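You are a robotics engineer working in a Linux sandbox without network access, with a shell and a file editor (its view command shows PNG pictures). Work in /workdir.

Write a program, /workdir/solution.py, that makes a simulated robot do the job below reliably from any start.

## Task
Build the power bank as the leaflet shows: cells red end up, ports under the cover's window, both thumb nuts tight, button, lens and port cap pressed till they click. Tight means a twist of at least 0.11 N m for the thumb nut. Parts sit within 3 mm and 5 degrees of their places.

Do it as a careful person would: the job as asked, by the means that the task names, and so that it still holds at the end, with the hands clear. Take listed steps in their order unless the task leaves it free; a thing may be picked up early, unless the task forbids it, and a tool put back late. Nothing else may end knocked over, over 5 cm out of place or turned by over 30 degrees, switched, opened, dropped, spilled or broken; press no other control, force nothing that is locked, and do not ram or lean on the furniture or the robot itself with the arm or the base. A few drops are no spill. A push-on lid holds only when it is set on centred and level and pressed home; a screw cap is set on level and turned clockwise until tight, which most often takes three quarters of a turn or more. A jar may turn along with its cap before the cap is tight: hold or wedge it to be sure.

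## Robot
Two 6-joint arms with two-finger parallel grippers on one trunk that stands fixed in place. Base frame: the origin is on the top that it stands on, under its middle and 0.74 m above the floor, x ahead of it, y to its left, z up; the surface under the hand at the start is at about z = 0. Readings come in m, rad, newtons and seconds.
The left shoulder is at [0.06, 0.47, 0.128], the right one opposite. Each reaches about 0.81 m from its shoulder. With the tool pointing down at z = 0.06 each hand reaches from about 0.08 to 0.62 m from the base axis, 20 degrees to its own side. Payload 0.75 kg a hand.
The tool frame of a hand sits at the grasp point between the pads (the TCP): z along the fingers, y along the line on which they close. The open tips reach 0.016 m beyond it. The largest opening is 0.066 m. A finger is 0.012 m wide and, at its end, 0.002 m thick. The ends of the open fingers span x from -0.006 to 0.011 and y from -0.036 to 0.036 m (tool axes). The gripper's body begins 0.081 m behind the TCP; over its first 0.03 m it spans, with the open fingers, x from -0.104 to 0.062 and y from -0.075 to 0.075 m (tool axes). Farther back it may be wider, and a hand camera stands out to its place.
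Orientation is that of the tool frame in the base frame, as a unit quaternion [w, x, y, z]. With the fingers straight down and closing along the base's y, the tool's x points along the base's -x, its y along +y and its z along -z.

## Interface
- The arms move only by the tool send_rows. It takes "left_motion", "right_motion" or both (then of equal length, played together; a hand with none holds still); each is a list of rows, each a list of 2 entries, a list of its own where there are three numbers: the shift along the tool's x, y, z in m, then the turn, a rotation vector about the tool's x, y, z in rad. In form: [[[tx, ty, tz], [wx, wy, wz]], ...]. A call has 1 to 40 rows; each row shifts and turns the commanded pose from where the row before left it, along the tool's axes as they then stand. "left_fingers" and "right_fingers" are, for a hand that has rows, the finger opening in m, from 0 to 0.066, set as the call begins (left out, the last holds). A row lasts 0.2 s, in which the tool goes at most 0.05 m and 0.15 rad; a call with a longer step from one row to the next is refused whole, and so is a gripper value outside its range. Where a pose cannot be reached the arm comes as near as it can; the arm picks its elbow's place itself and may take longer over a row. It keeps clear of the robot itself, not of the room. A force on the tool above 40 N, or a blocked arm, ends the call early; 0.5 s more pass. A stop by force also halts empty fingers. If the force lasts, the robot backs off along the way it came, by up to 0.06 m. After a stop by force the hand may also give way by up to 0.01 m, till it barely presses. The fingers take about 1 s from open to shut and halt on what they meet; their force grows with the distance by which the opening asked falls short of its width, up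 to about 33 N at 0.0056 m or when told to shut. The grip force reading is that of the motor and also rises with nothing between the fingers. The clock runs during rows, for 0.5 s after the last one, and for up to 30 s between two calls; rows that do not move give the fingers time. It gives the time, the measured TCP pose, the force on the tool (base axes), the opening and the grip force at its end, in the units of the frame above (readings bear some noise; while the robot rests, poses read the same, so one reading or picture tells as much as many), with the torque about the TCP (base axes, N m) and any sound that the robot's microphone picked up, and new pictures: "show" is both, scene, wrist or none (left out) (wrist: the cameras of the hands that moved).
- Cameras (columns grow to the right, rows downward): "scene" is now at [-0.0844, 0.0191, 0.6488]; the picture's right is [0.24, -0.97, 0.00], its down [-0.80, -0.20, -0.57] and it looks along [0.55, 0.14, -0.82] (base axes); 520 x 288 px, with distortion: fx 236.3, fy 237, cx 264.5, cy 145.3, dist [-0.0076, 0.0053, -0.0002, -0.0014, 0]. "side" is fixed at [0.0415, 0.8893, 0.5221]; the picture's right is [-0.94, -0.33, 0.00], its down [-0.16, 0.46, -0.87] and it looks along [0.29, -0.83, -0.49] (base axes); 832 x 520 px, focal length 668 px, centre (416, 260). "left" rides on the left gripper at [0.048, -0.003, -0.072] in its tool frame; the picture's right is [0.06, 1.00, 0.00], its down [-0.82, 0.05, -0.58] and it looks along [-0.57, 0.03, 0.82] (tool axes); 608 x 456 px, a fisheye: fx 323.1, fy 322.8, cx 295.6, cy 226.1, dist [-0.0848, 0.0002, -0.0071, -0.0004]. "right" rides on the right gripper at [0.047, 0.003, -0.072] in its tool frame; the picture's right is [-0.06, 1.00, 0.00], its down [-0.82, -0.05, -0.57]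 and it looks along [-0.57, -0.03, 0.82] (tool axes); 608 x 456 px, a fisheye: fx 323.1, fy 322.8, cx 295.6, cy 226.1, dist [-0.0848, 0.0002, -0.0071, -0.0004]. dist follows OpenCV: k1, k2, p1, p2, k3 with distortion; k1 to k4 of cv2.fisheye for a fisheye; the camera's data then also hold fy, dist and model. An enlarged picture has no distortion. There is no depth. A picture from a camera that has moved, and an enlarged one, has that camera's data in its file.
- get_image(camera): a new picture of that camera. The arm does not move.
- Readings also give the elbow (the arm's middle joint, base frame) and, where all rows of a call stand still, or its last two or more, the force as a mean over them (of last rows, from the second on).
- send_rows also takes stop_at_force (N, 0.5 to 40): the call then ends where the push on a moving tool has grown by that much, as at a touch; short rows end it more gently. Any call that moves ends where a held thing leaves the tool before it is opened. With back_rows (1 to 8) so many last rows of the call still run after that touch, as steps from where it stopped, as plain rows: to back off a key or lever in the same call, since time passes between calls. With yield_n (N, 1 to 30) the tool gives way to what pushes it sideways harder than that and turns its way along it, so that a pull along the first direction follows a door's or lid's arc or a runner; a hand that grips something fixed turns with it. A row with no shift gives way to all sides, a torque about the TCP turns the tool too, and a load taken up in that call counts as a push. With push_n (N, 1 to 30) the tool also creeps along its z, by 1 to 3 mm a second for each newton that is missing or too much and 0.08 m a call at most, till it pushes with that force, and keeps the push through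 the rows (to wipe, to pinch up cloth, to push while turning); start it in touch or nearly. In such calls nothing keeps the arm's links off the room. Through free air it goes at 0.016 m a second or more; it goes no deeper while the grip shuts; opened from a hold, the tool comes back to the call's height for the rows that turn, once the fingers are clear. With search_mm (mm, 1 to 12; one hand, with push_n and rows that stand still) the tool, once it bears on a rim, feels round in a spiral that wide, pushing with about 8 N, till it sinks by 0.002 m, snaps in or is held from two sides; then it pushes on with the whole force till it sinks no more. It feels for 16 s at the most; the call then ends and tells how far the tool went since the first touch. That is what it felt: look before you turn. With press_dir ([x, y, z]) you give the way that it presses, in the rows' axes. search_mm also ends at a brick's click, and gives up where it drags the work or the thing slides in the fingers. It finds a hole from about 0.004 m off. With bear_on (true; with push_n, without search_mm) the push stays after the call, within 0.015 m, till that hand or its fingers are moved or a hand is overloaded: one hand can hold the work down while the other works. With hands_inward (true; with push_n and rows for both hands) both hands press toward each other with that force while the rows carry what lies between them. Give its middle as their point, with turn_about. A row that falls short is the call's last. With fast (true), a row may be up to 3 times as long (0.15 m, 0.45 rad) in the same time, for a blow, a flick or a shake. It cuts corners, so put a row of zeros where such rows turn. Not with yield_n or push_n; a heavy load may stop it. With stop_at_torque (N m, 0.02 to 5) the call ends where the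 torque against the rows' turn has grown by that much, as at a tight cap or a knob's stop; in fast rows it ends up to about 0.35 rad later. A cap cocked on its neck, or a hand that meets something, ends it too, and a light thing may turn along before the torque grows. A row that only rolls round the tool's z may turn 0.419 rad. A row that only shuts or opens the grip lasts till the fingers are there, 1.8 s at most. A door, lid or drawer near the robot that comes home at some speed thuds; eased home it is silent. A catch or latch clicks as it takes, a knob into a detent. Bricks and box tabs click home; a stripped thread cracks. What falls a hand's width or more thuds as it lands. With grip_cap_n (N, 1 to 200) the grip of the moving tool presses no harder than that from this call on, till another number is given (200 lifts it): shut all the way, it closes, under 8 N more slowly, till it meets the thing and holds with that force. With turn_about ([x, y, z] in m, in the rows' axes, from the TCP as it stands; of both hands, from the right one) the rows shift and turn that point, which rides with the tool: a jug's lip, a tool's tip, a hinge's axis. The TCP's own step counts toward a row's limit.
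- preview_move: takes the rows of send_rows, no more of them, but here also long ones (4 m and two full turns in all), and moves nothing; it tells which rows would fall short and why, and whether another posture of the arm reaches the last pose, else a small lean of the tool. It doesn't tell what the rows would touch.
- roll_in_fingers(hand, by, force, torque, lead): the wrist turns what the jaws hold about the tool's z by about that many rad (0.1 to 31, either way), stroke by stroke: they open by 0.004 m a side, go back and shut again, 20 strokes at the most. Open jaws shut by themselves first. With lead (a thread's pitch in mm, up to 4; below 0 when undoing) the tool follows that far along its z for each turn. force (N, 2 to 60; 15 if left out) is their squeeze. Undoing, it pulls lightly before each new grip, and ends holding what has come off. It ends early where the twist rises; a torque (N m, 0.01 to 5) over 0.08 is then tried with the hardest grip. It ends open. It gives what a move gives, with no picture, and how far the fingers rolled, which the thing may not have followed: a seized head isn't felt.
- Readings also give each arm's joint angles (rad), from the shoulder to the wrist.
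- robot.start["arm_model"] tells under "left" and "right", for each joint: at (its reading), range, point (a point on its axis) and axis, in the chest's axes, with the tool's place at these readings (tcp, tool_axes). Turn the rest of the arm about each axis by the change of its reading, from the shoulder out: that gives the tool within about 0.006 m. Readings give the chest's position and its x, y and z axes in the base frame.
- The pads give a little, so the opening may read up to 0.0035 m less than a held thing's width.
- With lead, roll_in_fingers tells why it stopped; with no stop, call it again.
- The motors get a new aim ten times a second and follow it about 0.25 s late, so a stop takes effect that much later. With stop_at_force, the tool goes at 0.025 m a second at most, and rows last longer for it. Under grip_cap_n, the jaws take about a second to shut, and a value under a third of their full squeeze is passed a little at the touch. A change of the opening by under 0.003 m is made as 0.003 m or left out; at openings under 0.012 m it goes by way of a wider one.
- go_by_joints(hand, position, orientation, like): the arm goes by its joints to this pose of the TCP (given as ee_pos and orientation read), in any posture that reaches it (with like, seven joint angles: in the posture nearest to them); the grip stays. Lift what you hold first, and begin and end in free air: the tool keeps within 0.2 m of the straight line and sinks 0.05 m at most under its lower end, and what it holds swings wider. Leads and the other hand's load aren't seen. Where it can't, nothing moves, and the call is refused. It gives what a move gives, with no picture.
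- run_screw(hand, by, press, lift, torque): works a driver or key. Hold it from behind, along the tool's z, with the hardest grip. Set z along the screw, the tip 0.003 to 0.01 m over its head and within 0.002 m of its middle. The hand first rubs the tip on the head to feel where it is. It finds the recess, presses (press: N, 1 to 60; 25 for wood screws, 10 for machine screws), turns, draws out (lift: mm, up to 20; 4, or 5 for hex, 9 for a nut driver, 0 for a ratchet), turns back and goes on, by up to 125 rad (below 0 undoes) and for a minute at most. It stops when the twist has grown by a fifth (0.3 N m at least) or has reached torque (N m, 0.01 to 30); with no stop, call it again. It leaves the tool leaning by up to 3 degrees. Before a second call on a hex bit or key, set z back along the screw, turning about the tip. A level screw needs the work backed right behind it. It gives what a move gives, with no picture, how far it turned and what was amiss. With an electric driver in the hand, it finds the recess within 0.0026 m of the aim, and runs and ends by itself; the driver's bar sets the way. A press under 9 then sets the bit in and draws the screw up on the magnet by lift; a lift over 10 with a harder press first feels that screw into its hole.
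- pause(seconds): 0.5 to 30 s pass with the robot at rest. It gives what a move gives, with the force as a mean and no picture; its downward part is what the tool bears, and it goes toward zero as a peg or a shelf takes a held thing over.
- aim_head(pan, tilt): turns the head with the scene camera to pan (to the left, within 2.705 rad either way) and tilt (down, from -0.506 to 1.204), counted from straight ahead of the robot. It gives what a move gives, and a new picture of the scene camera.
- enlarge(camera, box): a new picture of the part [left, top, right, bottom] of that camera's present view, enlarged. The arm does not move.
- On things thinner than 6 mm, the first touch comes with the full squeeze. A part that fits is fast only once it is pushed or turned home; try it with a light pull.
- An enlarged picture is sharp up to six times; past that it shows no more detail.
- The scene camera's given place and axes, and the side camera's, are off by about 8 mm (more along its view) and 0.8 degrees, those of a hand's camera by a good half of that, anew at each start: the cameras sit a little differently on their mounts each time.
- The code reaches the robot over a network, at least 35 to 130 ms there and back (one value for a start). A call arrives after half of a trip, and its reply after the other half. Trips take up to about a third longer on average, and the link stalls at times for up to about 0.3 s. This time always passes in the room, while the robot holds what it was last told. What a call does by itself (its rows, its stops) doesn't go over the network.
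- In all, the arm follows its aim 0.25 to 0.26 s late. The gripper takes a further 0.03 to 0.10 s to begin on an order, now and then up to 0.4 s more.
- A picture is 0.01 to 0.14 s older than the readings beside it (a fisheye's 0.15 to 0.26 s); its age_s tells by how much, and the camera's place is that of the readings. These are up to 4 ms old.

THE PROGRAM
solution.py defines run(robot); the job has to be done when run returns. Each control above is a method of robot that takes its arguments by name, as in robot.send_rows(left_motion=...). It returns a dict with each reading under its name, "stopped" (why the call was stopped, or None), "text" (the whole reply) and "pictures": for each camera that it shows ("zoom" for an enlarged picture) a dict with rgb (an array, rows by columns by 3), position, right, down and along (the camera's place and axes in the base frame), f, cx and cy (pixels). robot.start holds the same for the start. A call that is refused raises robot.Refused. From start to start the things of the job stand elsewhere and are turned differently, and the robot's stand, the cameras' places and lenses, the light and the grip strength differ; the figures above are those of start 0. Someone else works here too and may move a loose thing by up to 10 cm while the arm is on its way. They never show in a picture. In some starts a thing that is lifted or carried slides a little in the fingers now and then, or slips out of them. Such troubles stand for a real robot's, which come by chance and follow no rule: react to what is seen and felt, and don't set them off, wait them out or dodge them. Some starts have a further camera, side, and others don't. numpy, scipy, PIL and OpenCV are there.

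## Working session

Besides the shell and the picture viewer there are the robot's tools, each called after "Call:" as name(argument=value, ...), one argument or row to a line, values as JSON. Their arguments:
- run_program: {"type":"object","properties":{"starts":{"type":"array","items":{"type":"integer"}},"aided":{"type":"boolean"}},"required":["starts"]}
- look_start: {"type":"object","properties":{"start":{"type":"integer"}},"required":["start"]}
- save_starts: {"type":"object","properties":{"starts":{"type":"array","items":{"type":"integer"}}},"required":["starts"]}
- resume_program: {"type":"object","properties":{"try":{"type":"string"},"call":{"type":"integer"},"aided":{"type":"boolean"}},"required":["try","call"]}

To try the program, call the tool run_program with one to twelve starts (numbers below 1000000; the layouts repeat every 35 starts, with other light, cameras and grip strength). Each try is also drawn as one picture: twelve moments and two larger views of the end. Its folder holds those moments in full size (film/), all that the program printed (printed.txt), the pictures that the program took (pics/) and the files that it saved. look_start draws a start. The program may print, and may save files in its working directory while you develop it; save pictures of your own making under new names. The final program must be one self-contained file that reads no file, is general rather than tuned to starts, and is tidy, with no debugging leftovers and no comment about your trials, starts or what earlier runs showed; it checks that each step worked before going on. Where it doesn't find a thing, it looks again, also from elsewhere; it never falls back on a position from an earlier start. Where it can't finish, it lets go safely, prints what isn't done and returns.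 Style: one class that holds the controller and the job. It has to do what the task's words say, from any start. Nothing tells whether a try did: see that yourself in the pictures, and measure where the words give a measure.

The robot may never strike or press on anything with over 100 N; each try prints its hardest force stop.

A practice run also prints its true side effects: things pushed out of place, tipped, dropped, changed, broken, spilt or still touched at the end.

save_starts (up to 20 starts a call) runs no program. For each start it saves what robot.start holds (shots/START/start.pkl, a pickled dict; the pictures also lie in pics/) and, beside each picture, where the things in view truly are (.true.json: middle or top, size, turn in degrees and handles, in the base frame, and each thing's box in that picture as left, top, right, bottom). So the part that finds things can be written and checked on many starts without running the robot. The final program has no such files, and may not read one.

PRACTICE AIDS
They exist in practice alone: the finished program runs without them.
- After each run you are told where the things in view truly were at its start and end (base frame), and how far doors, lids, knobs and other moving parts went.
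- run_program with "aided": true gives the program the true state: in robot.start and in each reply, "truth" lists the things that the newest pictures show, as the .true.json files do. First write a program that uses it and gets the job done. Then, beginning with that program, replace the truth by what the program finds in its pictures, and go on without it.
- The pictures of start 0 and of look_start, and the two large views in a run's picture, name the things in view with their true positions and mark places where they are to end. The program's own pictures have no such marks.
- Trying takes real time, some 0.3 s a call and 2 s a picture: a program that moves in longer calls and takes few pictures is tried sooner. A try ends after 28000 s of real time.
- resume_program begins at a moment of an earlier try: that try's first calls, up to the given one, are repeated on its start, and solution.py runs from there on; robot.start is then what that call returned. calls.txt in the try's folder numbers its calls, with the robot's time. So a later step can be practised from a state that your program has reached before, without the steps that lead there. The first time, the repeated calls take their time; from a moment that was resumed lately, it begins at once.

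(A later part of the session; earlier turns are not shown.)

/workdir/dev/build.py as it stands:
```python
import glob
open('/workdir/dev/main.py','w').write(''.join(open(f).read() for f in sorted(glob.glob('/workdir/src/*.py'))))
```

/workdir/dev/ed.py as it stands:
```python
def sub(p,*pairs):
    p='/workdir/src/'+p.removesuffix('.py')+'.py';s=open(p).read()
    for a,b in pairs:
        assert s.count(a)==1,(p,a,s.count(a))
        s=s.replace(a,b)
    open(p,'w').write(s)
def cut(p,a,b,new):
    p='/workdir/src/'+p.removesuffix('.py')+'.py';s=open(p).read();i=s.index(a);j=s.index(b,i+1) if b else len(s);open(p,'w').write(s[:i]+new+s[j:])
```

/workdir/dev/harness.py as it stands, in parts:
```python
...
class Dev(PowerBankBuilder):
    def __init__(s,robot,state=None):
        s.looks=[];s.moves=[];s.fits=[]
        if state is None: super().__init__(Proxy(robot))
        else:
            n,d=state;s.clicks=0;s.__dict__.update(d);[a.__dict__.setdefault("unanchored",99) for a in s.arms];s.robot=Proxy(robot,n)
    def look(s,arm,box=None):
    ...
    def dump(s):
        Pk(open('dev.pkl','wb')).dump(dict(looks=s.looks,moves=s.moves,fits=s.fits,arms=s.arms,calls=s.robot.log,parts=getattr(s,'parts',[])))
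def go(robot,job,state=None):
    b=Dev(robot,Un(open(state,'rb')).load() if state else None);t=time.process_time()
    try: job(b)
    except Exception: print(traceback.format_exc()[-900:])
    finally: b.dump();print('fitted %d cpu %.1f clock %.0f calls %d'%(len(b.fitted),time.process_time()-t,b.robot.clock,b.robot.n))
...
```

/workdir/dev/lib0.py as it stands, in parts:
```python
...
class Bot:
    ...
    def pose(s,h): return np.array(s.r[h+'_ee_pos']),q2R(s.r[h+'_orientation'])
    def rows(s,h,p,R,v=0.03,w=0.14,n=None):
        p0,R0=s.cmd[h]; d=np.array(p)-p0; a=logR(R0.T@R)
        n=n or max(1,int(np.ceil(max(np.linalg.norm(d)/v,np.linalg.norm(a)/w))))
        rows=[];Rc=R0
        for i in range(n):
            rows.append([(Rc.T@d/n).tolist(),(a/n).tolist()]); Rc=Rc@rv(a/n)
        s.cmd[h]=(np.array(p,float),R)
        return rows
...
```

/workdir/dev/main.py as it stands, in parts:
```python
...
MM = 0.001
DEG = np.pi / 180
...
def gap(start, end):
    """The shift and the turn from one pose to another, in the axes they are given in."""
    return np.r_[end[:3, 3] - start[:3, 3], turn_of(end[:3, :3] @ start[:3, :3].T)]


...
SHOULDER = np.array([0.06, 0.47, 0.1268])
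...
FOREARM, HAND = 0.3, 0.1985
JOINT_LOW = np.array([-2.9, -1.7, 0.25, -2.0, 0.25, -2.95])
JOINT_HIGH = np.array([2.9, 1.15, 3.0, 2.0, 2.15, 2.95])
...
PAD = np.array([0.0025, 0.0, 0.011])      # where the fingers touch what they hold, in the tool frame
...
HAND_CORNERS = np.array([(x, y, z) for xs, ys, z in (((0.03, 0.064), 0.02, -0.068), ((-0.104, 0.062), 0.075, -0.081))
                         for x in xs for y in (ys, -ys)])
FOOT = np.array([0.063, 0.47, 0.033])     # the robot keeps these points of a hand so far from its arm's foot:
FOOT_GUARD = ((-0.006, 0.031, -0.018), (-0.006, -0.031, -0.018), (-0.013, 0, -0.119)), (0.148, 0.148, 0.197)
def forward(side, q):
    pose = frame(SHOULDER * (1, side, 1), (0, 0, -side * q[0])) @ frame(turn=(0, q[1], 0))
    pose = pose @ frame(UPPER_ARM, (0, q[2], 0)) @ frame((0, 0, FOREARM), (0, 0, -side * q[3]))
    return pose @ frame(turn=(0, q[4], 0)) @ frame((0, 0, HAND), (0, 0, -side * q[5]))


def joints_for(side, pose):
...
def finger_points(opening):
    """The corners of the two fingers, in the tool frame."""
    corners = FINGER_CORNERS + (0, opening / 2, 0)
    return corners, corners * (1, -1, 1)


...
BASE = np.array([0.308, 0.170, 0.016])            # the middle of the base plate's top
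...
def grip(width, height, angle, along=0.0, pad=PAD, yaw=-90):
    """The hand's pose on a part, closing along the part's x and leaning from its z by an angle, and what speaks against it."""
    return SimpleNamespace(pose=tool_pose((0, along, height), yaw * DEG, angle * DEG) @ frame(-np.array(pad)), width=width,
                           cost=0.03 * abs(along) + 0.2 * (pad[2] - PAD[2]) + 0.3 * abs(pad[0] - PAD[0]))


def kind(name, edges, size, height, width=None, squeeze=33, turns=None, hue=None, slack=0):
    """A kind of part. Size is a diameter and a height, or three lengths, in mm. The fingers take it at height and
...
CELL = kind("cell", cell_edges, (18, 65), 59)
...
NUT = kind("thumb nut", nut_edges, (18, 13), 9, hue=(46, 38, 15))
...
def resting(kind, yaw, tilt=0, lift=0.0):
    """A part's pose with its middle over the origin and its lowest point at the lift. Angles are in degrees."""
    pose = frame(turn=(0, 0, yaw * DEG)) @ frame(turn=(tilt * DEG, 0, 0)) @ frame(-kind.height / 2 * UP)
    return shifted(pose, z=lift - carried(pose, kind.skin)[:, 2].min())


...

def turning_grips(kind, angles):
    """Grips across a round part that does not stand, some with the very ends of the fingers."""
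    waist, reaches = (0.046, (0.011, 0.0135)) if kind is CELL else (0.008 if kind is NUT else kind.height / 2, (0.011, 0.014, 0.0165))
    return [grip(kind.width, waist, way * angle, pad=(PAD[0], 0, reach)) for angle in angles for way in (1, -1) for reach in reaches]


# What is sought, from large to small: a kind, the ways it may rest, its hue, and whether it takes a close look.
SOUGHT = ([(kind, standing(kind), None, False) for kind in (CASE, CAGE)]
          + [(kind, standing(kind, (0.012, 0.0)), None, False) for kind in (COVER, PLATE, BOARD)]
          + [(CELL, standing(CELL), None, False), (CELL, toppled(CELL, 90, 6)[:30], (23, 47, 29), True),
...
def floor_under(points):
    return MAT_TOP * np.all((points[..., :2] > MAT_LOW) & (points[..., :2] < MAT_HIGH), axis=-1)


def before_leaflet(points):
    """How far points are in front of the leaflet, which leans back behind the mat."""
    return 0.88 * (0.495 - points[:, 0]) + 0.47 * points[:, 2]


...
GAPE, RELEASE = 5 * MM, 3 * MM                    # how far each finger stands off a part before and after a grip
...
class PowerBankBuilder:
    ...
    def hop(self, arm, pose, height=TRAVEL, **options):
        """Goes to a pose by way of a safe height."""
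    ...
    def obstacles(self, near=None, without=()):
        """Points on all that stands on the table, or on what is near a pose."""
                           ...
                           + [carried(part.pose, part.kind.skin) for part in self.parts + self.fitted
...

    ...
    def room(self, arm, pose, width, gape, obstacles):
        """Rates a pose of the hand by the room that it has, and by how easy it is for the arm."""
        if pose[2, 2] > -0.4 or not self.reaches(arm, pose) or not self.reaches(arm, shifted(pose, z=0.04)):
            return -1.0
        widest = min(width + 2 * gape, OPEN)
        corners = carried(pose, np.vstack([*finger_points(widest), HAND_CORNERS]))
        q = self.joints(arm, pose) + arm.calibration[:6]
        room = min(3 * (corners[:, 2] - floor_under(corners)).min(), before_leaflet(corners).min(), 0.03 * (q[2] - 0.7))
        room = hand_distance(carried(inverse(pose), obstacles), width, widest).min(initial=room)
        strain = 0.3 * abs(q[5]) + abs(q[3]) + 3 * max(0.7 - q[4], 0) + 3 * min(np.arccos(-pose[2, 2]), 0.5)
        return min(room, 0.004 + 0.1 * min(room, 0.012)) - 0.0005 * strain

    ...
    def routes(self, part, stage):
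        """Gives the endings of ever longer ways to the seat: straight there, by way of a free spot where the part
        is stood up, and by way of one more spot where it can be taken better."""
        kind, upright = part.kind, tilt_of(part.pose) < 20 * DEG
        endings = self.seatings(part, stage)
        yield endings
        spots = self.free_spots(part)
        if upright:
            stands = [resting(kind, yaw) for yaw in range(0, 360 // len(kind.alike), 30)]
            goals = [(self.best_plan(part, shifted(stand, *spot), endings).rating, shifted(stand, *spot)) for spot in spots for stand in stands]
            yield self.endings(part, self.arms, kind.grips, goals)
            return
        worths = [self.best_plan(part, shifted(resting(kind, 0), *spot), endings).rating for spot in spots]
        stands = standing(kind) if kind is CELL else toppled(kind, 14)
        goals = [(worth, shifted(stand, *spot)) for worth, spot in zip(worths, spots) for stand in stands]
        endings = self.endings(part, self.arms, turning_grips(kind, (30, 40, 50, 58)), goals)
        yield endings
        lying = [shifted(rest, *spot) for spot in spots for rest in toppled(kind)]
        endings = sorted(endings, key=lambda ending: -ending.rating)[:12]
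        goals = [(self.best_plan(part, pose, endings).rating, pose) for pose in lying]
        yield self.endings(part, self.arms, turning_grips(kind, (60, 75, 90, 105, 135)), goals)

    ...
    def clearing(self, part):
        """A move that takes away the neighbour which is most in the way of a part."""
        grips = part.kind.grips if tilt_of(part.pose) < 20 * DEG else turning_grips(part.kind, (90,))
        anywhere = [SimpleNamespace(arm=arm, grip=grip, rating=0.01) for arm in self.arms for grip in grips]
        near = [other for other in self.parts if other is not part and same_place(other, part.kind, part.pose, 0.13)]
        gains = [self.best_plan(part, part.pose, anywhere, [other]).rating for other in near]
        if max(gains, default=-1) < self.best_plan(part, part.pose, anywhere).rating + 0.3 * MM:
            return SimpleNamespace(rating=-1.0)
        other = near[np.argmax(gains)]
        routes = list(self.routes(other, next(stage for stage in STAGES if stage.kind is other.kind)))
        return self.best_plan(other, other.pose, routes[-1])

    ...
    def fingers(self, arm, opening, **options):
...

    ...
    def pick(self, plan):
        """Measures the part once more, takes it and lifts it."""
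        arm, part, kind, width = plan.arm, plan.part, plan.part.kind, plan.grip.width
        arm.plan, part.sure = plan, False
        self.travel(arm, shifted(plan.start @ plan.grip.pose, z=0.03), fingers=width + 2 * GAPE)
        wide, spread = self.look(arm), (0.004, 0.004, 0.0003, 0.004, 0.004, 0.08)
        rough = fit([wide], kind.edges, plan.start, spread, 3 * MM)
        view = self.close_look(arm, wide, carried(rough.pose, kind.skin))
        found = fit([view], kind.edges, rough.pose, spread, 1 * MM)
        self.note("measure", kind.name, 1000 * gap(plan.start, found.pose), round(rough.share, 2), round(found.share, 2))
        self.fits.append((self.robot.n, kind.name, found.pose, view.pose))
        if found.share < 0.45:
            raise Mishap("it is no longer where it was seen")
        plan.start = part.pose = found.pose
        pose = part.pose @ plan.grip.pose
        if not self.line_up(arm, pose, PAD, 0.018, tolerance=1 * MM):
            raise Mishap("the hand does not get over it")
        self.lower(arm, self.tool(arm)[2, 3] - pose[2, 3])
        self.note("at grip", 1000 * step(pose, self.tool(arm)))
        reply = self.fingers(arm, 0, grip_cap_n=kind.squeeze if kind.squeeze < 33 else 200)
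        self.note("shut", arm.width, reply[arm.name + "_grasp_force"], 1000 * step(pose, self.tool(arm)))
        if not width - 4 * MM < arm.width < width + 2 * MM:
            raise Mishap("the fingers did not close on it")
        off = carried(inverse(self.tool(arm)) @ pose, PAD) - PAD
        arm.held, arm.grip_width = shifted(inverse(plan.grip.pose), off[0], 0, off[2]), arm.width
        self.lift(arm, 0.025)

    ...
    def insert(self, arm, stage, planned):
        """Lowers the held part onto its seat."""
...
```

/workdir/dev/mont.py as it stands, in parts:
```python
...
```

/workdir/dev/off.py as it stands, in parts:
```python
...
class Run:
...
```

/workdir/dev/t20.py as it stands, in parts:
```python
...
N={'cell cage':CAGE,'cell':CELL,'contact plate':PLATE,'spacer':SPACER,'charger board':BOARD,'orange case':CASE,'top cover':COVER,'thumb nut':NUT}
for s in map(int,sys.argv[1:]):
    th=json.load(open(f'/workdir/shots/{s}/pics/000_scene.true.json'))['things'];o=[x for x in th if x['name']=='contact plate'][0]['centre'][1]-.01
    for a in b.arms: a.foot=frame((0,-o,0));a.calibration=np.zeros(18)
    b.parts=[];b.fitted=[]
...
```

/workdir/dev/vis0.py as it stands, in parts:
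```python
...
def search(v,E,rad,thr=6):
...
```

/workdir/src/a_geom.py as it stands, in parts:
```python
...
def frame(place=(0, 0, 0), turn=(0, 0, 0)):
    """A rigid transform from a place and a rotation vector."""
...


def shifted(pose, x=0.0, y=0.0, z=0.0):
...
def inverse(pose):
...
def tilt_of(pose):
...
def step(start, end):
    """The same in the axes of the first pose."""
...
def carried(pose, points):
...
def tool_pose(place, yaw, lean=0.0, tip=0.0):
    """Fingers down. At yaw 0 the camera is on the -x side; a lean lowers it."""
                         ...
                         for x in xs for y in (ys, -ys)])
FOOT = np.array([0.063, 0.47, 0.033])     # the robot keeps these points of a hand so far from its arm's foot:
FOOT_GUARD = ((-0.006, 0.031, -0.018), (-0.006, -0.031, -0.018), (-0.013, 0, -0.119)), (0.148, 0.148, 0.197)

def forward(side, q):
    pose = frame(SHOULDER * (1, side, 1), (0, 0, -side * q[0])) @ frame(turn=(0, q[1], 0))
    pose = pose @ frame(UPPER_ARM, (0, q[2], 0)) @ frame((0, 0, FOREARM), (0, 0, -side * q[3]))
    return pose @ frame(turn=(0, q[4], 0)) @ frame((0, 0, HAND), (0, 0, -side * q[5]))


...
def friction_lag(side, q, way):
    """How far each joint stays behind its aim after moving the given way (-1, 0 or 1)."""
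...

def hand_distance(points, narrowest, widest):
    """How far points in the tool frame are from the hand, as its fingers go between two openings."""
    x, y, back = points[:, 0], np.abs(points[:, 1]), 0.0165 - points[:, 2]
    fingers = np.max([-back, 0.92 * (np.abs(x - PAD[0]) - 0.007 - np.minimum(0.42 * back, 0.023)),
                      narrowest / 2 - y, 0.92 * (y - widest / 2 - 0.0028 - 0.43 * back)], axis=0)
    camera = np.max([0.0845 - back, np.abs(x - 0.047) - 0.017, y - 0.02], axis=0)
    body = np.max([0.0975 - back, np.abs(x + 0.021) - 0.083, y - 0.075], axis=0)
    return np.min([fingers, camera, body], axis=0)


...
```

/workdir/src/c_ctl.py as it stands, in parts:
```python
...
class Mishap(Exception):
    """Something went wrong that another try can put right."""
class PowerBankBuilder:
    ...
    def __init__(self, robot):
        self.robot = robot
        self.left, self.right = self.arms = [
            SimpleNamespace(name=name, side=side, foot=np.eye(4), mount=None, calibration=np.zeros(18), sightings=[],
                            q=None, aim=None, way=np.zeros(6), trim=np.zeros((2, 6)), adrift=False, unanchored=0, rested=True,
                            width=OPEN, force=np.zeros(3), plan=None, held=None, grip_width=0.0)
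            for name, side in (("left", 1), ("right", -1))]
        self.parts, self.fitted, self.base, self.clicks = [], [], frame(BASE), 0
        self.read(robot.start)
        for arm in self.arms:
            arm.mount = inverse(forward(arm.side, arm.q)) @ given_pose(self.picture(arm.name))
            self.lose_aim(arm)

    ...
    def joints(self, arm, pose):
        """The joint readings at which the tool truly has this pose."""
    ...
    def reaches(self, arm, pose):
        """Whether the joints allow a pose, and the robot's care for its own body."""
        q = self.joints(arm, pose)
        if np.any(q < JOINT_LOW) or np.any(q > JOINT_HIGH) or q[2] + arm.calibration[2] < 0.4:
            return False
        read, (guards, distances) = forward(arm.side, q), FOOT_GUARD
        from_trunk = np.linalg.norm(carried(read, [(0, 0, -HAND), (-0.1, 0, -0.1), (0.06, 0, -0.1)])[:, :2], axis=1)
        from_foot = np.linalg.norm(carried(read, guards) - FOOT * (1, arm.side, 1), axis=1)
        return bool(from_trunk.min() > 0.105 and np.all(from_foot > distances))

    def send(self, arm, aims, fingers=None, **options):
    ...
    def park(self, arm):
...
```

```bash
cd /workdir && cat > dev/t41.py <<'E'
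import pickle,sys,re
sys.path.insert(0,'/workdir/dev')
from main import *
from scipy.optimize import minimize,differential_evolution
np.set_printoptions(precision=3,suppress=True,linewidth=200)
out=pickle.load(open('runs/042_start0/prev.pkl','rb'));out[.066]=pickle.load(open('runs/040_start0/prev.pkl','rb'))
S={}
for w,d in out.items():
    Q=np.array([q for q,t in d]);P=np.array([forward(1,q) for q in Q])
    bad=np.array(['meet the robot' in t and bool(re.search(r'row [0-9, ]*4 \(',t)) for q,t in d]);ok=np.array([t.startswith('every') for q,t in d])
    k=bad|ok;S[w]=(Q[k],P[k],np.where(ok[k],1,-1));print(w,bad.sum(),ok.sum(),len(d))
pickle.dump(S,open('tmp/sc.pkl','wb'))
def X(P,pts): return np.einsum('nij,kj->nki',P[:,:3,:3],np.array(pts,float))+P[:,None,:3,3]
def margin(p,P):
    c=np.array([.06+p[0],.47,p[1]])
    pts=[(p[2],p[8],-p[3]),(p[2],-p[8],-p[3]),(p[5],0,-p[6])];R=np.array([p[4],p[4],p[7]])
    return (np.linalg.norm(X(P,pts)-c,axis=2)-R).min(1)
for w,(Q,P,y) in S.items():
    p0=[0.003,0.033,-0.006,0.018,0.142,-0.013,0.119,0.19,0.031];m=margin(p0,P);print(w,'old wrong',(m*y<0).sum(),np.sort(m[y<0])[-5:],np.sort(m[y>0])[:5])
    f=lambda p: np.logaddexp(0,-y*margin(p,P)/.003).sum()
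    r=differential_evolution(f,[(-.06,.03),(-.15,.15),(-.03,.03),(-.02,.1),(.1,.3),(-.05,.05),(.05,.25),(.1,.3),(0,.06)],seed=1,maxiter=250,tol=1e-4)
    m=margin(r.x,P);print('   ',r.fun,r.x,'wrong',(m*y<0).sum(),'max bad',np.sort(m[y<0])[-5:],'min ok',np.sort(m[y>0])[:5])
E
time python3 dev/t41.py
```

```text
0.028 245 455 700
0.016 99 201 300
0.066 312 388 700
0.028 old wrong 69 [0.005 0.006 0.008 0.009 0.012] [-0.022 -0.021 -0.02  -0.018 -0.018]
    84.84966555433866 [ 0.     0.024 -0.003 -0.02   0.116 -0.001  0.082  0.186  0.023] wrong 41 max bad [0.005 0.007 0.01  0.014 0.016] min ok [-0.012 -0.011 -0.008 -0.005 -0.005]
0.016 old wrong 35 [-0.004 -0.001  0.002  0.012  0.015] [-0.033 -0.024 -0.022 -0.021 -0.021]
    40.624723166946666 [-0.016  0.036  0.012  0.009  0.138 -0.008  0.108  0.199  0.024] wrong 17 max bad [0.004 0.004 0.008 0.01  0.013] min ok [-0.01  -0.008 -0.007 -0.005 -0.003]
0.066 old wrong 24 [0.007 0.009 0.009 0.01  0.016] [-0.009 -0.005 -0.003 -0.002 -0.002]
    51.63358118489557 [ 0.003  0.033 -0.006  0.018  0.142 -0.013  0.119  0.19   0.031] wrong 24 max bad [0.007 0.009 0.009 0.009 0.016] min ok [-0.009 -0.006 -0.003 -0.003 -0.003]
real	0m27.322s
user	0m27.174s
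sys	0m0.120s
```

```bash
cd /workdir && cat > dev/t41.py <<'E'
import pickle,sys,re
sys.path.insert(0,'/workdir/dev')
from main import *
from scipy.optimize import minimize,differential_evolution
np.set_printoptions(precision=3,suppress=True,linewidth=200)
S=pickle.load(open('tmp/sc.pkl','rb'))
P=np.vstack([v[1] for v in S.values()]);y=np.concatenate([v[2] for v in S.values()]);W=np.concatenate([np.full(len(v[2]),w) for w,v in S.items()])
def X(pts): return np.einsum('nij,nkj->nki',P[:,:3,:3],np.broadcast_to(pts,(len(P),)+np.shape(pts)[-2:]))+P[:,None,:3,3]
F=X(np.array([np.vstack(finger_points(w)) for w in W]))
c=np.array([.06,.47])
def margin(p,mode):
    if mode==0:   # cone: r > a - b z
        prof=lambda x: np.linalg.norm(x[...,:2]-c,axis=2)-(p[0]-p[1]*x[...,2])
    else:
        prof=lambda x: np.linalg.norm(x[...,:2]-c,axis=2)-np.interp(x[...,2],[0,.04,.08,.12,.16,.22],[p[0],*p[8:13]])
    B=X(np.array([(x,yy,-p[5]) for x in(p[2],-p[3]) for yy in (p[4],-p[4])]));A=X(np.array([(0,0,-p[6])]))
    return np.min([prof(F).min(1),prof(B).min(1),prof(A)[:,0]-p[7]],axis=0)
for mode in (0,1):
    f=lambda p: np.logaddexp(0,-y*margin(p,mode)/.003).sum()
    r=differential_evolution(f,[(.08,.2),(0,1),(0,.08),(0,.1),(0,.08),(.05,.2),(.08,.25),(0,.12)]+[(0,.16)]*5*mode,seed=1,maxiter=120,tol=1e-3,popsize=10)
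    m=margin(r.x,mode);print('   ',r.fun,r.x,'wrong',(m*y<0).sum(),'max bad',np.sort(m[y<0])[-5:],'min ok',np.sort(m[y>0])[:5])
E
time python3 dev/t41.py
```

```text
    371.16448882945645 [0.139 0.577 0.038 0.091 0.049 0.2   0.08  0.083] wrong 131 max bad [0.015 0.017 0.017 0.018 0.02 ] min ok [-0.028 -0.024 -0.022 -0.02  -0.019]
    163.25279981637556 [0.08  0.61  0.063 0.1   0.021 0.144 0.087 0.077 0.12  0.112 0.07  0.032 0.   ] wrong 70 max bad [0.008 0.008 0.011 0.018 0.019] min ok [-0.022 -0.016 -0.014 -0.013 -0.012]
real	0m59.490s
user	1m1.837s
sys	0m0.061s
```

```bash
cd /workdir && cat > dev/t41.py <<'E'
import pickle,sys,re
sys.path.insert(0,'/workdir/dev')
from main import *
from scipy.optimize import minimize,differential_evolution
np.set_printoptions(precision=3,suppress=True,linewidth=200)
S=pickle.load(open('tmp/sc.pkl','rb'))
P=np.vstack([v[1] for v in S.values()]);y=np.concatenate([v[2] for v in S.values()]);W=np.concatenate([np.full(len(v[2]),w) for w,v in S.items()])
def margin(p,mode):
    L=np.einsum('nji,nj->ni',P[:,:3,:3],np.array([.06+p[0],.47,p[1]])-P[:,:3,3]);L[:,1]=np.abs(L[:,1])
    d=lambda x,yy,z,R: np.sqrt((L[:,0]-x)**2+(L[:,1]-yy)**2+(L[:,2]+z)**2)-R
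    m=[d(p[2],p[3]+W/2,p[4],p[5]),d(p[6],0,p[7],p[8])]
    if mode: m.append(d(p[9],p[10],p[11],p[12]))
    return np.min(m,axis=0)
for mode in (0,1):
    f=lambda p: np.logaddexp(0,-y*margin(p,mode)/.003).sum()
    r=differential_evolution(f,[(-.03,.03),(0,.08),(-.02,.02),(-.01,.03),(-.03,.06),(.1,.2),(-.05,.05),(.03,.2),(.1,.25)]+[(-.1,.1),(0,.06),(.03,.3),(.1,.25)]*mode,seed=1,maxiter=400,tol=1e-3,popsize=12)
    m=margin(r.x,mode);print('   ',r.fun,r.x,'wrong',(m*y<0).sum(),'max bad',np.sort(m[y<0])[-8:],'min ok',np.sort(m[y>0])[:5])
E
time python3 dev/t41.py
```

```text
    203.4878606302122 [ 0.001  0.032 -0.002  0.003  0.017  0.14  -0.007  0.11   0.19 ] wrong 90 max bad [0.01  0.01  0.01  0.01  0.01  0.012 0.012 0.015] min ok [-0.017 -0.017 -0.009 -0.009 -0.009]
    195.10300972326706 [ 0.002  0.031  0.     0.006  0.014  0.136 -0.007  0.112  0.191 -0.064  0.009  0.038  0.117] wrong 87 max bad [0.01  0.01  0.01  0.01  0.011 0.011 0.011 0.012] min ok [-0.018 -0.016 -0.01  -0.009 -0.008]
real	0m8.940s
user	0m9.610s
sys	0m0.067s
```

```bash
cd /workdir && cat > tmp/e1.py <<'E'
import sys;sys.path.insert(0,'/workdir/dev')
from ed import *
cut('a_geom','FOOT = np.array([0.063','\n\ndef forward','')
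sub('a_geom',('''def hand_distance(''','''def foot_clearance(side, q, opening):
    """How much farther the hand is from its arm's foot than the robot demands."""
    points = carried(forward(side, q), [(0, opening / 2, -0.017), (0, -opening / 2, -0.017), (-0.007, 0, -0.11)])
    return (np.linalg.norm(points - (*SHOULDER[:2] * (1, side), 0.032), axis=1) - (0.144, 0.144, 0.192)).min()


def hand_distance('''))
sub('c_ctl',('''        """Whether the joints allow a pose, and the robot's care for its own body."""
        q = self.joints(arm, pose)
        if np.any(q < JOINT_LOW) or np.any(q > JOINT_HIGH) or q[2] + arm.calibration[2] < 0.4:
            return False
        read, (guards, distances) = forward(arm.side, q), FOOT_GUARD
        from_trunk = np.linalg.norm(carried(read, [(0, 0, -HAND), (-0.1, 0, -0.1), (0.06, 0, -0.1)])[:, :2], axis=1)
        from_foot = np.linalg.norm(carried(read, guards) - FOOT * (1, arm.side, 1), axis=1)
        return bool(from_trunk.min() > 0.105 and np.all(from_foot > distances))
''','''        q = self.joints(arm, pose)
        from_trunk = np.linalg.norm(carried(inverse(arm.foot) @ pose, [(0, 0, -HAND), (-0.1, 0, -0.1), (0.06, 0, -0.1)])[:, :2], axis=1)
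        return bool(np.all(q > JOINT_LOW) and np.all(q < JOINT_HIGH) and q[2] + arm.calibration[2] > 0.4 and from_trunk.min() > 0.105)
'''),('plan=None, held=None, grip_width=0.0)','plan=None, held=None, grip_width=0.0, barred=[])'))
sub('e_plan',('''            return -1.0
        widest''','''            return -1.0
        if any(np.all(np.abs(gap(pose, other)) < np.repeat((8 * MM, 6 * DEG), 3)) for other in arm.barred):
            return -1.0
        widest'''),
('''        q = self.joints(arm, pose) + arm.calibration[:6]
        room = min(3 * (corners[:, 2] - floor_under(corners)).min(), before_leaflet(corners).min(), 0.03 * (q[2] - 0.7))
''','''        q = self.joints(arm, pose) + arm.calibration[:6]
        room = min(3 * (corners[:, 2] - floor_under(corners)).min(), before_leaflet(corners).min(), 0.03 * (q[2] - 0.7),
                   0.3 * foot_clearance(arm.side, q - arm.calibration[:6], widest))
'''))
sub('f_hand',('''            raise Mishap("the hand does not get over it")''','''            arm.barred.append(pose)
            raise Mishap("the hand does not get over it")'''))
E
python3 tmp/e1.py && python3 dev/build.py && sed -i 's/a.__dict__.setdefault("unanchored",99)/a.__dict__.setdefault("barred",[])/' dev/harness.py && sed -i 's/a.calibration=np.zeros(18)/a.calibration=np.zeros(18);a.barred=[]/; s/yaw=t\[.yaw.\]+90 if not k.round else (90 if/yaw=t["yaw"]+90 if not k.round else t["yaw"]+FL if tilt and k is CELL else (90 if/; s/^for s in map(int,sys.argv\[1:\]):/for s,FL in [(int(x.rstrip("f")),180*x.endswith("f")) for x in sys.argv[1:]]:/' dev/t20.py && cd dev && timeout 550 python3 t20.py 17 17f 19 19f 26 26f 32 32f
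```

```text
17 o0.00 10s !!!cell
17 o0.00 10s !!!cell
19 o-0.05 19s l:cell>(400,290) 3.3 a50 t40/50 | r:spacer>(260,-60) 4.2 a0 t0/0 | r:spacer>(260,-60) 3.3 a16 t16/16 | r:thumb >(290,10) 4.8 a0 t0/0
19 o-0.05 17s l:cell>(390,110) 3.1 a58 t32/58 | r:spacer>(260,-60) 4.2 a0 t0/0 | r:spacer>(260,-60) 3.3 a16 t16/16 | r:thumb >(290,10) 4.8 a0 t0/0
26 o0.00 9s l:cell>(360,300) 3.6 a58 t32/58 | r:thumb >(290,10) 4.9 a0 t0/0
26 o0.00 13s l:cell>(410,202) 3.4 a105 t15/15 | l:cell>(360,300) 3.7 a58 t32/58 | r:thumb >(290,10) 4.9 a0 t0/0
32 o0.00 20s l:cell>(410,202) 3.0 a105 t15/15 | l:cell>(350,320) 3.7 a58 t32/58 | r:thumb >(292,10) 2.6 a30 t7/17
32 o0.00 15s l:cell>(350,320) 3.7 a58 t32/58 | r:thumb >(292,10) 2.6 a30 t7/17
```

```bash
cd /workdir && cat > tmp/e1.py <<'E'
import sys;sys.path.insert(0,'/workdir/dev')
from ed import *
cut('b_kit','def turning_grips(','\n\n# What is sought','''def turning_grips(kind, angles, anywhere=False):
    """Grips across a round part that does not stand, some with the very ends of the fingers. A cell is taken
    near its red end to stand it up, and anywhere to shift it."""
    waists, reaches = [0.008 if kind is NUT else kind.height / 2], (0.011, 0.014, 0.0165)
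    if kind is CELL:
        waists, reaches = (0.033, 0.02, 0.046, 0.006, 0.059) if anywhere else [0.046], (0.011, 0.0135)
    grips = [grip(kind.width, waist, way * angle, pad=(PAD[0], 0, reach))
             for waist in waists for angle in angles for way in (1, -1) for reach in reaches]
    for each in grips:
        each.cost += 0.03 * abs(carried(each.pose, PAD)[2] - waists[0])
    return grips
''')
sub('e_plan',('turning_grips(kind, (60, 75, 90, 105, 135))','turning_grips(kind, (45, 60, 75, 90, 105, 120, 135, 148), True)'),
('turning_grips(part.kind, (90,))','turning_grips(part.kind, (90,), True)'))
E
python3 tmp/e1.py && python3 dev/build.py && cd dev && timeout 550 python3 t20.py 17 17f 26f
```

```text
17 o0.00 13s !!!cell
17 o0.00 13s !!!cell
26 o0.00 16s l:cell>(410,202) 3.5 a105 t15/15 | l:cell>(360,300) 3.6 a58 t32/58 | r:thumb >(290,10) 4.9 a0 t0/0
```

```bash
cd /workdir && cat > dev/t43.py <<'E'
from off import *
r=Run('023_start0');b=r.b;b.arms=r.arms;b.left,b.right=b.arms;b.base=frame(BASE);b.note=lambda *w:None
for a in b.arms: a.foot=np.eye(4);a.calibration=np.zeros(18);a.barred=[]
b.fitted=[];p=SimpleNamespace(kind=CELL,sure=True,pose=shifted(resting(CELL,-147,90),.1855,.521,0));b.parts=[p];a=b.left
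ob=b.obstacles(p.pose,[p]);out=[]
for g in turning_grips(CELL,(30,45, 60, 75, 90, 105, 120, 135, 148), True):
  for each in p.pose@CELL.alike:
    T=each@g.pose
    if abs(each[2,0])<.12 and T[2,2]<-.4:
        q=b.joints(a,T);c=carried(T,np.vstack([*finger_points(.028),HAND_CORNERS]))
        out.append((1000*foot_clearance(1,q,.028),1000*b.room(a,T,.018,GAPE,ob),1000*carried(g.pose,PAD)[2],180-tilt_of(g.pose)/DEG,b.reaches(a,T),b.reaches(a,shifted(T,z=.04)),1000*c[:,2].min(),1000*hand_distance(carried(inverse(T),ob),.018,.028).min(),*q))
for o in sorted(out)[::-1][:14]: print(np.array(o))
E
cd dev && python3 t43.py
```

```text
[  -0.7  -119.05    3.88  148.      1.      1.    -31.35  -39.36    0.48    0.31    2.42   -0.44    1.38   -0.2 ]
[  -1.77 -123.03    6.    148.      1.      1.    -32.68  -40.77    0.47    0.31    2.43   -0.45    1.37   -0.2 ]
[ -2.36 -25.64   3.88 148.     1.     1.    -0.08 -12.81   0.47   0.29   2.43  -0.45   1.39   2.93]
[ -3.05 -23.79   4.23 135.     1.     1.     0.4  -15.9    0.42   0.12   2.5   -0.42   1.24  -0.29]
[ -3.44 -29.62   6.   148.     1.     1.    -1.4  -12.81   0.47   0.29   2.43  -0.45   1.38   2.93]
[ -3.94 -29.1    6.   135.     1.     1.    -1.36 -17.59   0.41   0.12   2.51  -0.42   1.23  -0.29]
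[ -4.95  -2.87   4.23 135.     1.     1.     1.82   2.39   0.41   0.1    2.51  -0.42   1.25   2.84]
[ -5.85  -3.15   6.   135.     1.     1.     0.05   2.39   0.4    0.1    2.52  -0.43   1.24   2.85]
[ -6.15  -2.85   4.75 120.     1.     1.     2.79   7.18   0.3   -0.1    2.6   -0.37   1.09  -0.45]
[ -6.79  -3.04   6.   120.     1.     1.     0.63   6.38   0.3   -0.1    2.61  -0.37   1.08  -0.44]
[  -7.95 -119.07   17.88  148.      1.      1.    -31.35  -40.15    0.45    0.29    2.46   -0.47    1.35   -0.2 ]
[ -8.22  -3.81   4.75 120.     1.     1.     2.79   0.07   0.29  -0.12   2.61  -0.37   1.1    2.68]
[  -8.86 -123.04   20.    148.      1.      1.    -32.68  -41.      0.45    0.29    2.47   -0.47    1.34   -0.2 ]
[ -8.87  -4.     6.   120.     1.     1.     0.63  -0.2    0.28  -0.12   2.62  -0.38   1.09   2.68]
```

```bash
cd /workdir && cat > solution.py <<'E'
import sys; sys.path.insert(0,'/workdir/dev')
from harness import *
def job(b):
    for a in b.arms: b.park(a)
    arm=b.left;w=.024
    b.hop(arm,tool_pose((.3,.47,.15),0),fingers=w);b.fingers(arm,w)
    cell=shifted(resting(CELL,-147,90),.1855,.521,0);rad=np.array([.93,.37,0])
    def okay(T):
        q=b.joints(arm,T);q=q+friction_lag(1,q,0);last=forward(1,arm.aim);rows=[]
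        for k in (.25,.5,.75,1):
            P=forward(1,arm.aim+k*(q-arm.aim));rows.append(step(last,P).reshape(2,3).tolist());last=P
        return b.robot._r.preview_move(left_motion=rows)['text'].startswith('every')
    for waist in (.006,.033):
      for ang in (75,90,105,120,135):
        line=[]
        for way in (1,-1):
          for tip in (0,15,30):
            g=grip(.018,waist,way*ang,pad=(PAD[0],0,.0135))
            each=[e for e in cell@CELL.alike if abs(e[2,0])<.12 and (e@g.pose)[2,2]<-.4][0]
            Ts=[each@frame(turn=(0,0,s*tip*DEG))@g.pose for s in(1,-1)];T=min(Ts,key=lambda T:T[:3,2]@rad)
            lo,hi=-.03,.05
            for i in range(6):
                m=(lo+hi)/2
                if okay(shifted(T,*(rad*m))): hi=m
                else: lo=m
            line.append('%5.1f(%5.1f)'%(-1000*hi,1000*foot_clearance(1,b.joints(arm,T),w)))
        print(waist,ang,*line)
def run(robot): go(robot,job)
E
```

```text
(no output)
```

Call:
run_program(
  starts=[0],
)

```text
start 0: the program ran to its end; ended at 33 s after 368 calls; force stops 0; side effects: none; picture: runs/043_start0/film.png
truly, at the start (base frame, m): cell cage middle [0.456, 0.183, 0.028], turned -122.0 degrees; cell middle [0.264, 0.478, 0.041], turned 172.0 degrees; cell middle [0.248, 0.39, 0.041], turned -90.0 degrees; cell middle [0.248, 0.34, 0.041], turned -90.0 degrees; cell middle [0.248, 0.29, 0.041], turned -90.0 degrees; cell middle [0.3, 0.44, 0.041], turned -90.0 degrees; cell middle [0.3, 0.39, 0.041], turned -90.0 degrees; cell middle [0.3, 0.34, 0.041], turned -90.0 degrees; cell middle [0.3, 0.29, 0.041], turned -90.0 degrees; contact plate middle [0.251, 0.01, 0.022], turned -90.0 degrees; spacer middle [0.325, -0.149, 0.006], turned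 -97.0 degrees; spacer middle [0.215, -0.084, 0.014], turned 175.0 degrees; charger board middle [0.331, 0.01, 0.026], turned -90.0 degrees; orange case middle [0.413, 0.405, 0.054], turned -90.0 degrees; top cover middle [0.418, 0.01, 0.026], turned -90.0 degrees; thumb nut middle [0.241, -0.15, 0.009], turned -64.0 degrees
truly, at the end (base frame, m): cell cage middle [0.456, 0.183, 0.028], turned -122.0 degrees; cell middle [0.264, 0.478, 0.041], turned 172.0 degrees; cell middle [0.248, 0.39, 0.041], turned -90.0 degrees; cell middle [0.248, 0.34, 0.041], turned -90.0 degrees; cell middle [0.248, 0.29, 0.041], turned -90.0 degrees; cell middle [0.3, 0.44, 0.041], turned -90.0 degrees; cell middle [0.3, 0.39, 0.041], turned -90.0 degrees; cell middle [0.3, 0.34, 0.041], turned -90.0 degrees; cell middle [0.3, 0.29, 0.041], turned -90.0 degrees; contact plate middle [0.251, 0.01, 0.022], turned -90.0 degrees; spacer middle [0.325, -0.149, 0.006], turned -97.0 degrees; spacer middle [0.215, -0.084, 0.014], turned 175.0 degrees; charger board middle [0.331, 0.01, 0.026], turned -90.0 degrees; orange case middle [0.413, 0.405, 0.054], turned -90.0 degrees; top cover middle [0.418, 0.01, 0.026], turned -90.0 degrees; thumb nut middle [0.241, -0.15, 0.009], turned -64.0 degrees
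0.006 75 -18.8(-28.9)  -3.8( -8.3)  10.0( -0.5) -20.0(-23.8)  -3.8( -6.3)  11.2(  1.6)
0.006 90 -15.0(-20.0)   1.2( -5.2)  16.2(  2.8) -13.8(-14.3)   2.5( -3.3)  18.7(  4.6)
0.006 105  -6.3(-10.3)  10.0( -2.2)  22.5(  5.5)  -3.8( -7.7)  12.5( -0.6)  23.8(  6.8)
0.006 120   8.7( -6.5)  20.0(  0.3)  26.2(  7.4)  11.2( -4.4)  22.5(  1.7)  27.5(  8.1)
0.006 135  10.0( -3.2)  25.0(  2.4)  28.7(  8.4)  12.5( -1.4)  27.5(  3.3)  28.7(  8.5)
0.033 75 -21.3(-28.5)  -3.8(-14.0)   7.5( -5.9) -21.3(-26.4)  -6.3(-13.0)   7.5( -4.6)
0.033 90 -20.0(-24.6)  -2.5(-12.4)  10.0( -4.0) -21.3(-21.8)  -3.8(-11.4)  10.0( -3.1)
0.033 105 -17.5(-19.6)  -1.3(-10.9)  11.2( -2.7) -17.5(-17.8)  -0.0(-10.1)  11.2( -2.2)
0.033 120 -15.0(-17.0)   3.7( -9.7)  12.5( -2.1) -13.8(-15.7)   5.0( -9.1)  12.5( -2.2)
0.033 135 -13.8(-14.9)   7.5( -8.8)  13.7( -2.4) -13.8(-13.6)   7.5( -8.5)  13.7( -2.9)
fitted 0 cpu 0.8 clock 9 calls 8
```

```bash
cd /workdir && cat > dev/t41.py <<'E'
import pickle,sys,re
sys.path.insert(0,'/workdir/dev')
from main import *
from scipy.optimize import minimize,differential_evolution
np.set_printoptions(precision=3,suppress=True,linewidth=200)
S=pickle.load(open('tmp/sc.pkl','rb'))
P=np.vstack([v[1] for v in S.values()]);y=np.concatenate([v[2] for v in S.values()]);W=np.concatenate([np.full(len(v[2]),w) for w,v in S.items()])
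vals=[[float(x) for x in re.findall(r'(-?[0-9.]+)\(',l)] for l in open('runs/043_start0/printed.txt') if l.startswith('0.0')]
cell=shifted(resting(CELL,-147,90),.1855,.521,0);rad=np.array([.93,.37,0]);B=[];i=0
for waist in (.006,.033):
  for ang in (75,90,105,120,135):
    j=0
    for way in (1,-1):
      for tip in (0,15,30):
        g=grip(.018,waist,way*ang,pad=(PAD[0],0,.0135));each=[e for e in cell@CELL.alike if abs(e[2,0])<.12 and (e@g.pose)[2,2]<-.4][0]
        T=min([each@frame(turn=(0,0,s*tip*DEG))@g.pose for s in(1,-1)],key=lambda T:T[:3,2]@rad)
        q=joints_for(1,shifted(T,*(-rad*(vals[i][j]+.6)/1000)));B.append(forward(1,q+friction_lag(1,q,0)));j+=1
    i+=1
B=np.array(B)
def margin(p,mode,P=P,W=W):
    L=np.einsum('nji,nj->ni',P[:,:3,:3],np.array([.06+p[0],.47,p[1]])-P[:,:3,3]);L[:,1]=np.abs(L[:,1])
    d=lambda x,yy,z,R: np.sqrt((L[:,0]-x)**2+(L[:,1]-yy)**2+(L[:,2]+z)**2)-R
    m=[d(p[2],p[3]+W/2,p[4],p[5]),d(p[6],0,p[7],p[8])]
    if mode: m.append(d(p[9],p[10]+W/2*(mode==2),p[11],p[12]))
    return np.min(m,axis=0)
for mode in (0,1,2):
    f=lambda p: np.logaddexp(0,-y*margin(p,mode)/.003).sum()+((margin(p,mode,B,.024)/.004)**2).sum()
    r=differential_evolution(f,[(-.03,.03),(0,.08),(-.02,.02),(-.01,.03),(-.03,.08),(.08,.2),(-.05,.05),(.03,.2),(.1,.25)]+[(-.1,.1),(-.01,.06),(-.03,.3),(.08,.25)]*(mode>0),seed=1,maxiter=500,tol=1e-3,popsize=12)
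    m=margin(r.x,mode);print('   ',r.fun,r.x,'wrong',(m*y<0).sum(),'max bad',np.sort(m[y<0])[-8:],'min ok',np.sort(m[y>0])[:5]);print(np.round(1000*margin(r.x,mode,B,.024)).astype(int))
E
time python3 dev/t41.py
```

```text
    281.7317782932825 [-0.008  0.042 -0.    -0.006  0.043  0.159 -0.006  0.111  0.19 ] wrong 84 max bad [0.013 0.013 0.013 0.014 0.014 0.014 0.015 0.018] min ok [-0.018 -0.015 -0.014 -0.011 -0.011]
[-7  1  0 -1  3  1 -1  2  0  3  2 -1  1 -1 -2  1 -2 -1 -7 -6 -2 -7 -7 -2 -2 -7 -1 -2 -7 -1 -6 -3 -1 -4  0  0 -2 -1 -1  2  1  0  2  0  1  4  0  1  4 -2  0  4 -3  1  6 -4 -1  8 -4 -1]
    240.04575115442407 [-0.008  0.039  0.     0.     0.049  0.158 -0.007  0.114  0.192 -0.004 -0.002 -0.03   0.125] wrong 78 max bad [0.01  0.011 0.011 0.012 0.012 0.013 0.015 0.015] min ok [-0.016 -0.015 -0.011 -0.011 -0.01 ]
[-6  0  1  0  2  2  0  1  1  2  2  0  0 -1  0 -1 -2  0 -7 -5  1 -8 -6  0 -2 -5 -2 -2 -6  0 -5 -4 -1 -2 -1  0 -1 -2  1  1  0  1  0  0  2  1 -1  2  2 -3  2  2 -3  2  5 -4  1  6 -4  0]
    275.33144774427194 [-0.008  0.043 -0.    -0.005  0.041  0.157 -0.003  0.101  0.186 -0.095  0.028  0.146  0.102] wrong 80 max bad [0.012 0.013 0.014 0.014 0.015 0.015 0.016 0.017] min ok [-0.022 -0.013 -0.013 -0.011 -0.01 ]
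[-7  2  0 -2  4  1 -1  2  0  1  3 -1  1 -1 -2  2 -2 -1 -7 -6 -2 -6 -7 -2 -2 -7 -2 -2 -7 -1 -6 -3 -1 -5  1  0 -3 -1 -1  1  1  0  1  0  0  3  0  1  4 -2  0  4 -3  0  7 -4 -1  8 -3 -1]
real	0m17.520s
user	0m18.295s
sys	0m0.056s
```

```bash
cd /workdir && cat > tmp/e1.py <<'E'
import sys;sys.path.insert(0,'/workdir/dev')
from ed import *
cut('a_geom','    points = carried(forward(side, q), [(0, opening','\n\ndef hand_distance','''    points = carried(forward(side, q), [(0, 0, 0.03), (0, opening / 2, -0.049), (0, -opening / 2, -0.049), (-0.007, 0, -0.114)])
    return (np.linalg.norm(points - (0.052, side * SHOULDER[1], 0.039), axis=1) - (0.126, 0.159, 0.159, 0.194)).min()
''')
sub('e_plan',('0.3 * foot_clearance','0.5 * foot_clearance'))
E
python3 tmp/e1.py && python3 dev/build.py && cd dev && python3 t43.py | head -5; timeout 550 python3 t20.py 17 17f 26f
```

```text
[   8.57 -119.05    3.88  148.      1.      1.    -31.35  -39.36    0.48    0.31    2.42   -0.44    1.38   -0.2 ]
[   7.18 -123.03    6.    148.      1.      1.    -32.68  -40.77    0.47    0.31    2.43   -0.45    1.37   -0.2 ]
[  6.91 -25.64   3.88 148.     1.     1.    -0.08 -12.81   0.47   0.29   2.43  -0.45   1.39   2.93]
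[  5.5  -29.62   6.   148.     1.     1.    -1.4  -12.81   0.47   0.29   2.43  -0.45   1.38   2.93]
[  3.63 -23.79   4.23 135.     1.     1.     0.4  -15.9    0.42   0.12   2.5   -0.42   1.24  -0.29]
17 o0.00 20s l:cell>(410,302) -1.3 a45 t45/45 | l:cell>(360,330) 3.5 a58 t32/58 | r:spacer>(360,-70) 3.0 a0 t0/0 | r:thumb >(290,10) 4.9 a0 t0/0
17 o0.00 19s l:cell>(146,82) -1.4 a135 t45/45 | l:cell>(360,410) 2.6 a58 t32/58 | r:spacer>(360,-70) 3.0 a0 t0/0 | r:thumb >(290,10) 4.9 a0 t0/0
26 o0.00 15s l:cell>(114,138) 3.7 a90 t0/0 | l:cell>(360,300) 3.7 a58 t32/58 | r:thumb >(290,10) 4.9 a0 t0/0
```

```bash
cd /workdir && cat dev/ins.py && python3 dev/ins.py 039 | grep -i cell | head -90
```

```text
import re,sys,glob,numpy as np
from collections import defaultdict
D=defaultdict(list)
for f in sorted(sum((glob.glob(f'/workdir/runs/{p}*/log.txt') for p in sys.argv[1:]),[])):
    L=open(f).read().split('\n');kind=None
    for i,l in enumerate(L):
        m=re.match(r'\d+ PLAN \w+ (.*?) (fit|shift)',l)
        if m: kind=m[1]
        m=re.match(r'(\d+) in \[(.*?)\]',l)
        if m:
            v=np.array(m[2].split(),float);ok='JAM' not in ' '.join(x for x in L[i+1:i+12] if re.match(r'\d+ (JAM$|down|held|stack)',x)).split('stack')[0].split('held')[0]
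            D[kind].append((np.hypot(*v[:2]),v[2],ok,f.split('/')[-2][4:]+':'+m[1]))
for k,v in D.items():
    good=[x for x in v if x[2]];print(k,len(good),'ok: side',np.round(np.percentile([x[0] for x in good],[50,90,100]),1),'h',np.round(np.percentile([x[1] for x in good],[0,50,90,100]),1))
    print('    JAM',' '.join('%.1f/%.1f(%s)'%(x[0],x[1],x[3][5:]) for x in v if not x[2]))
cell 62 ok: side [1.  1.4 2.3] h [-9.1 -7.3 -6.2  0.6]
```

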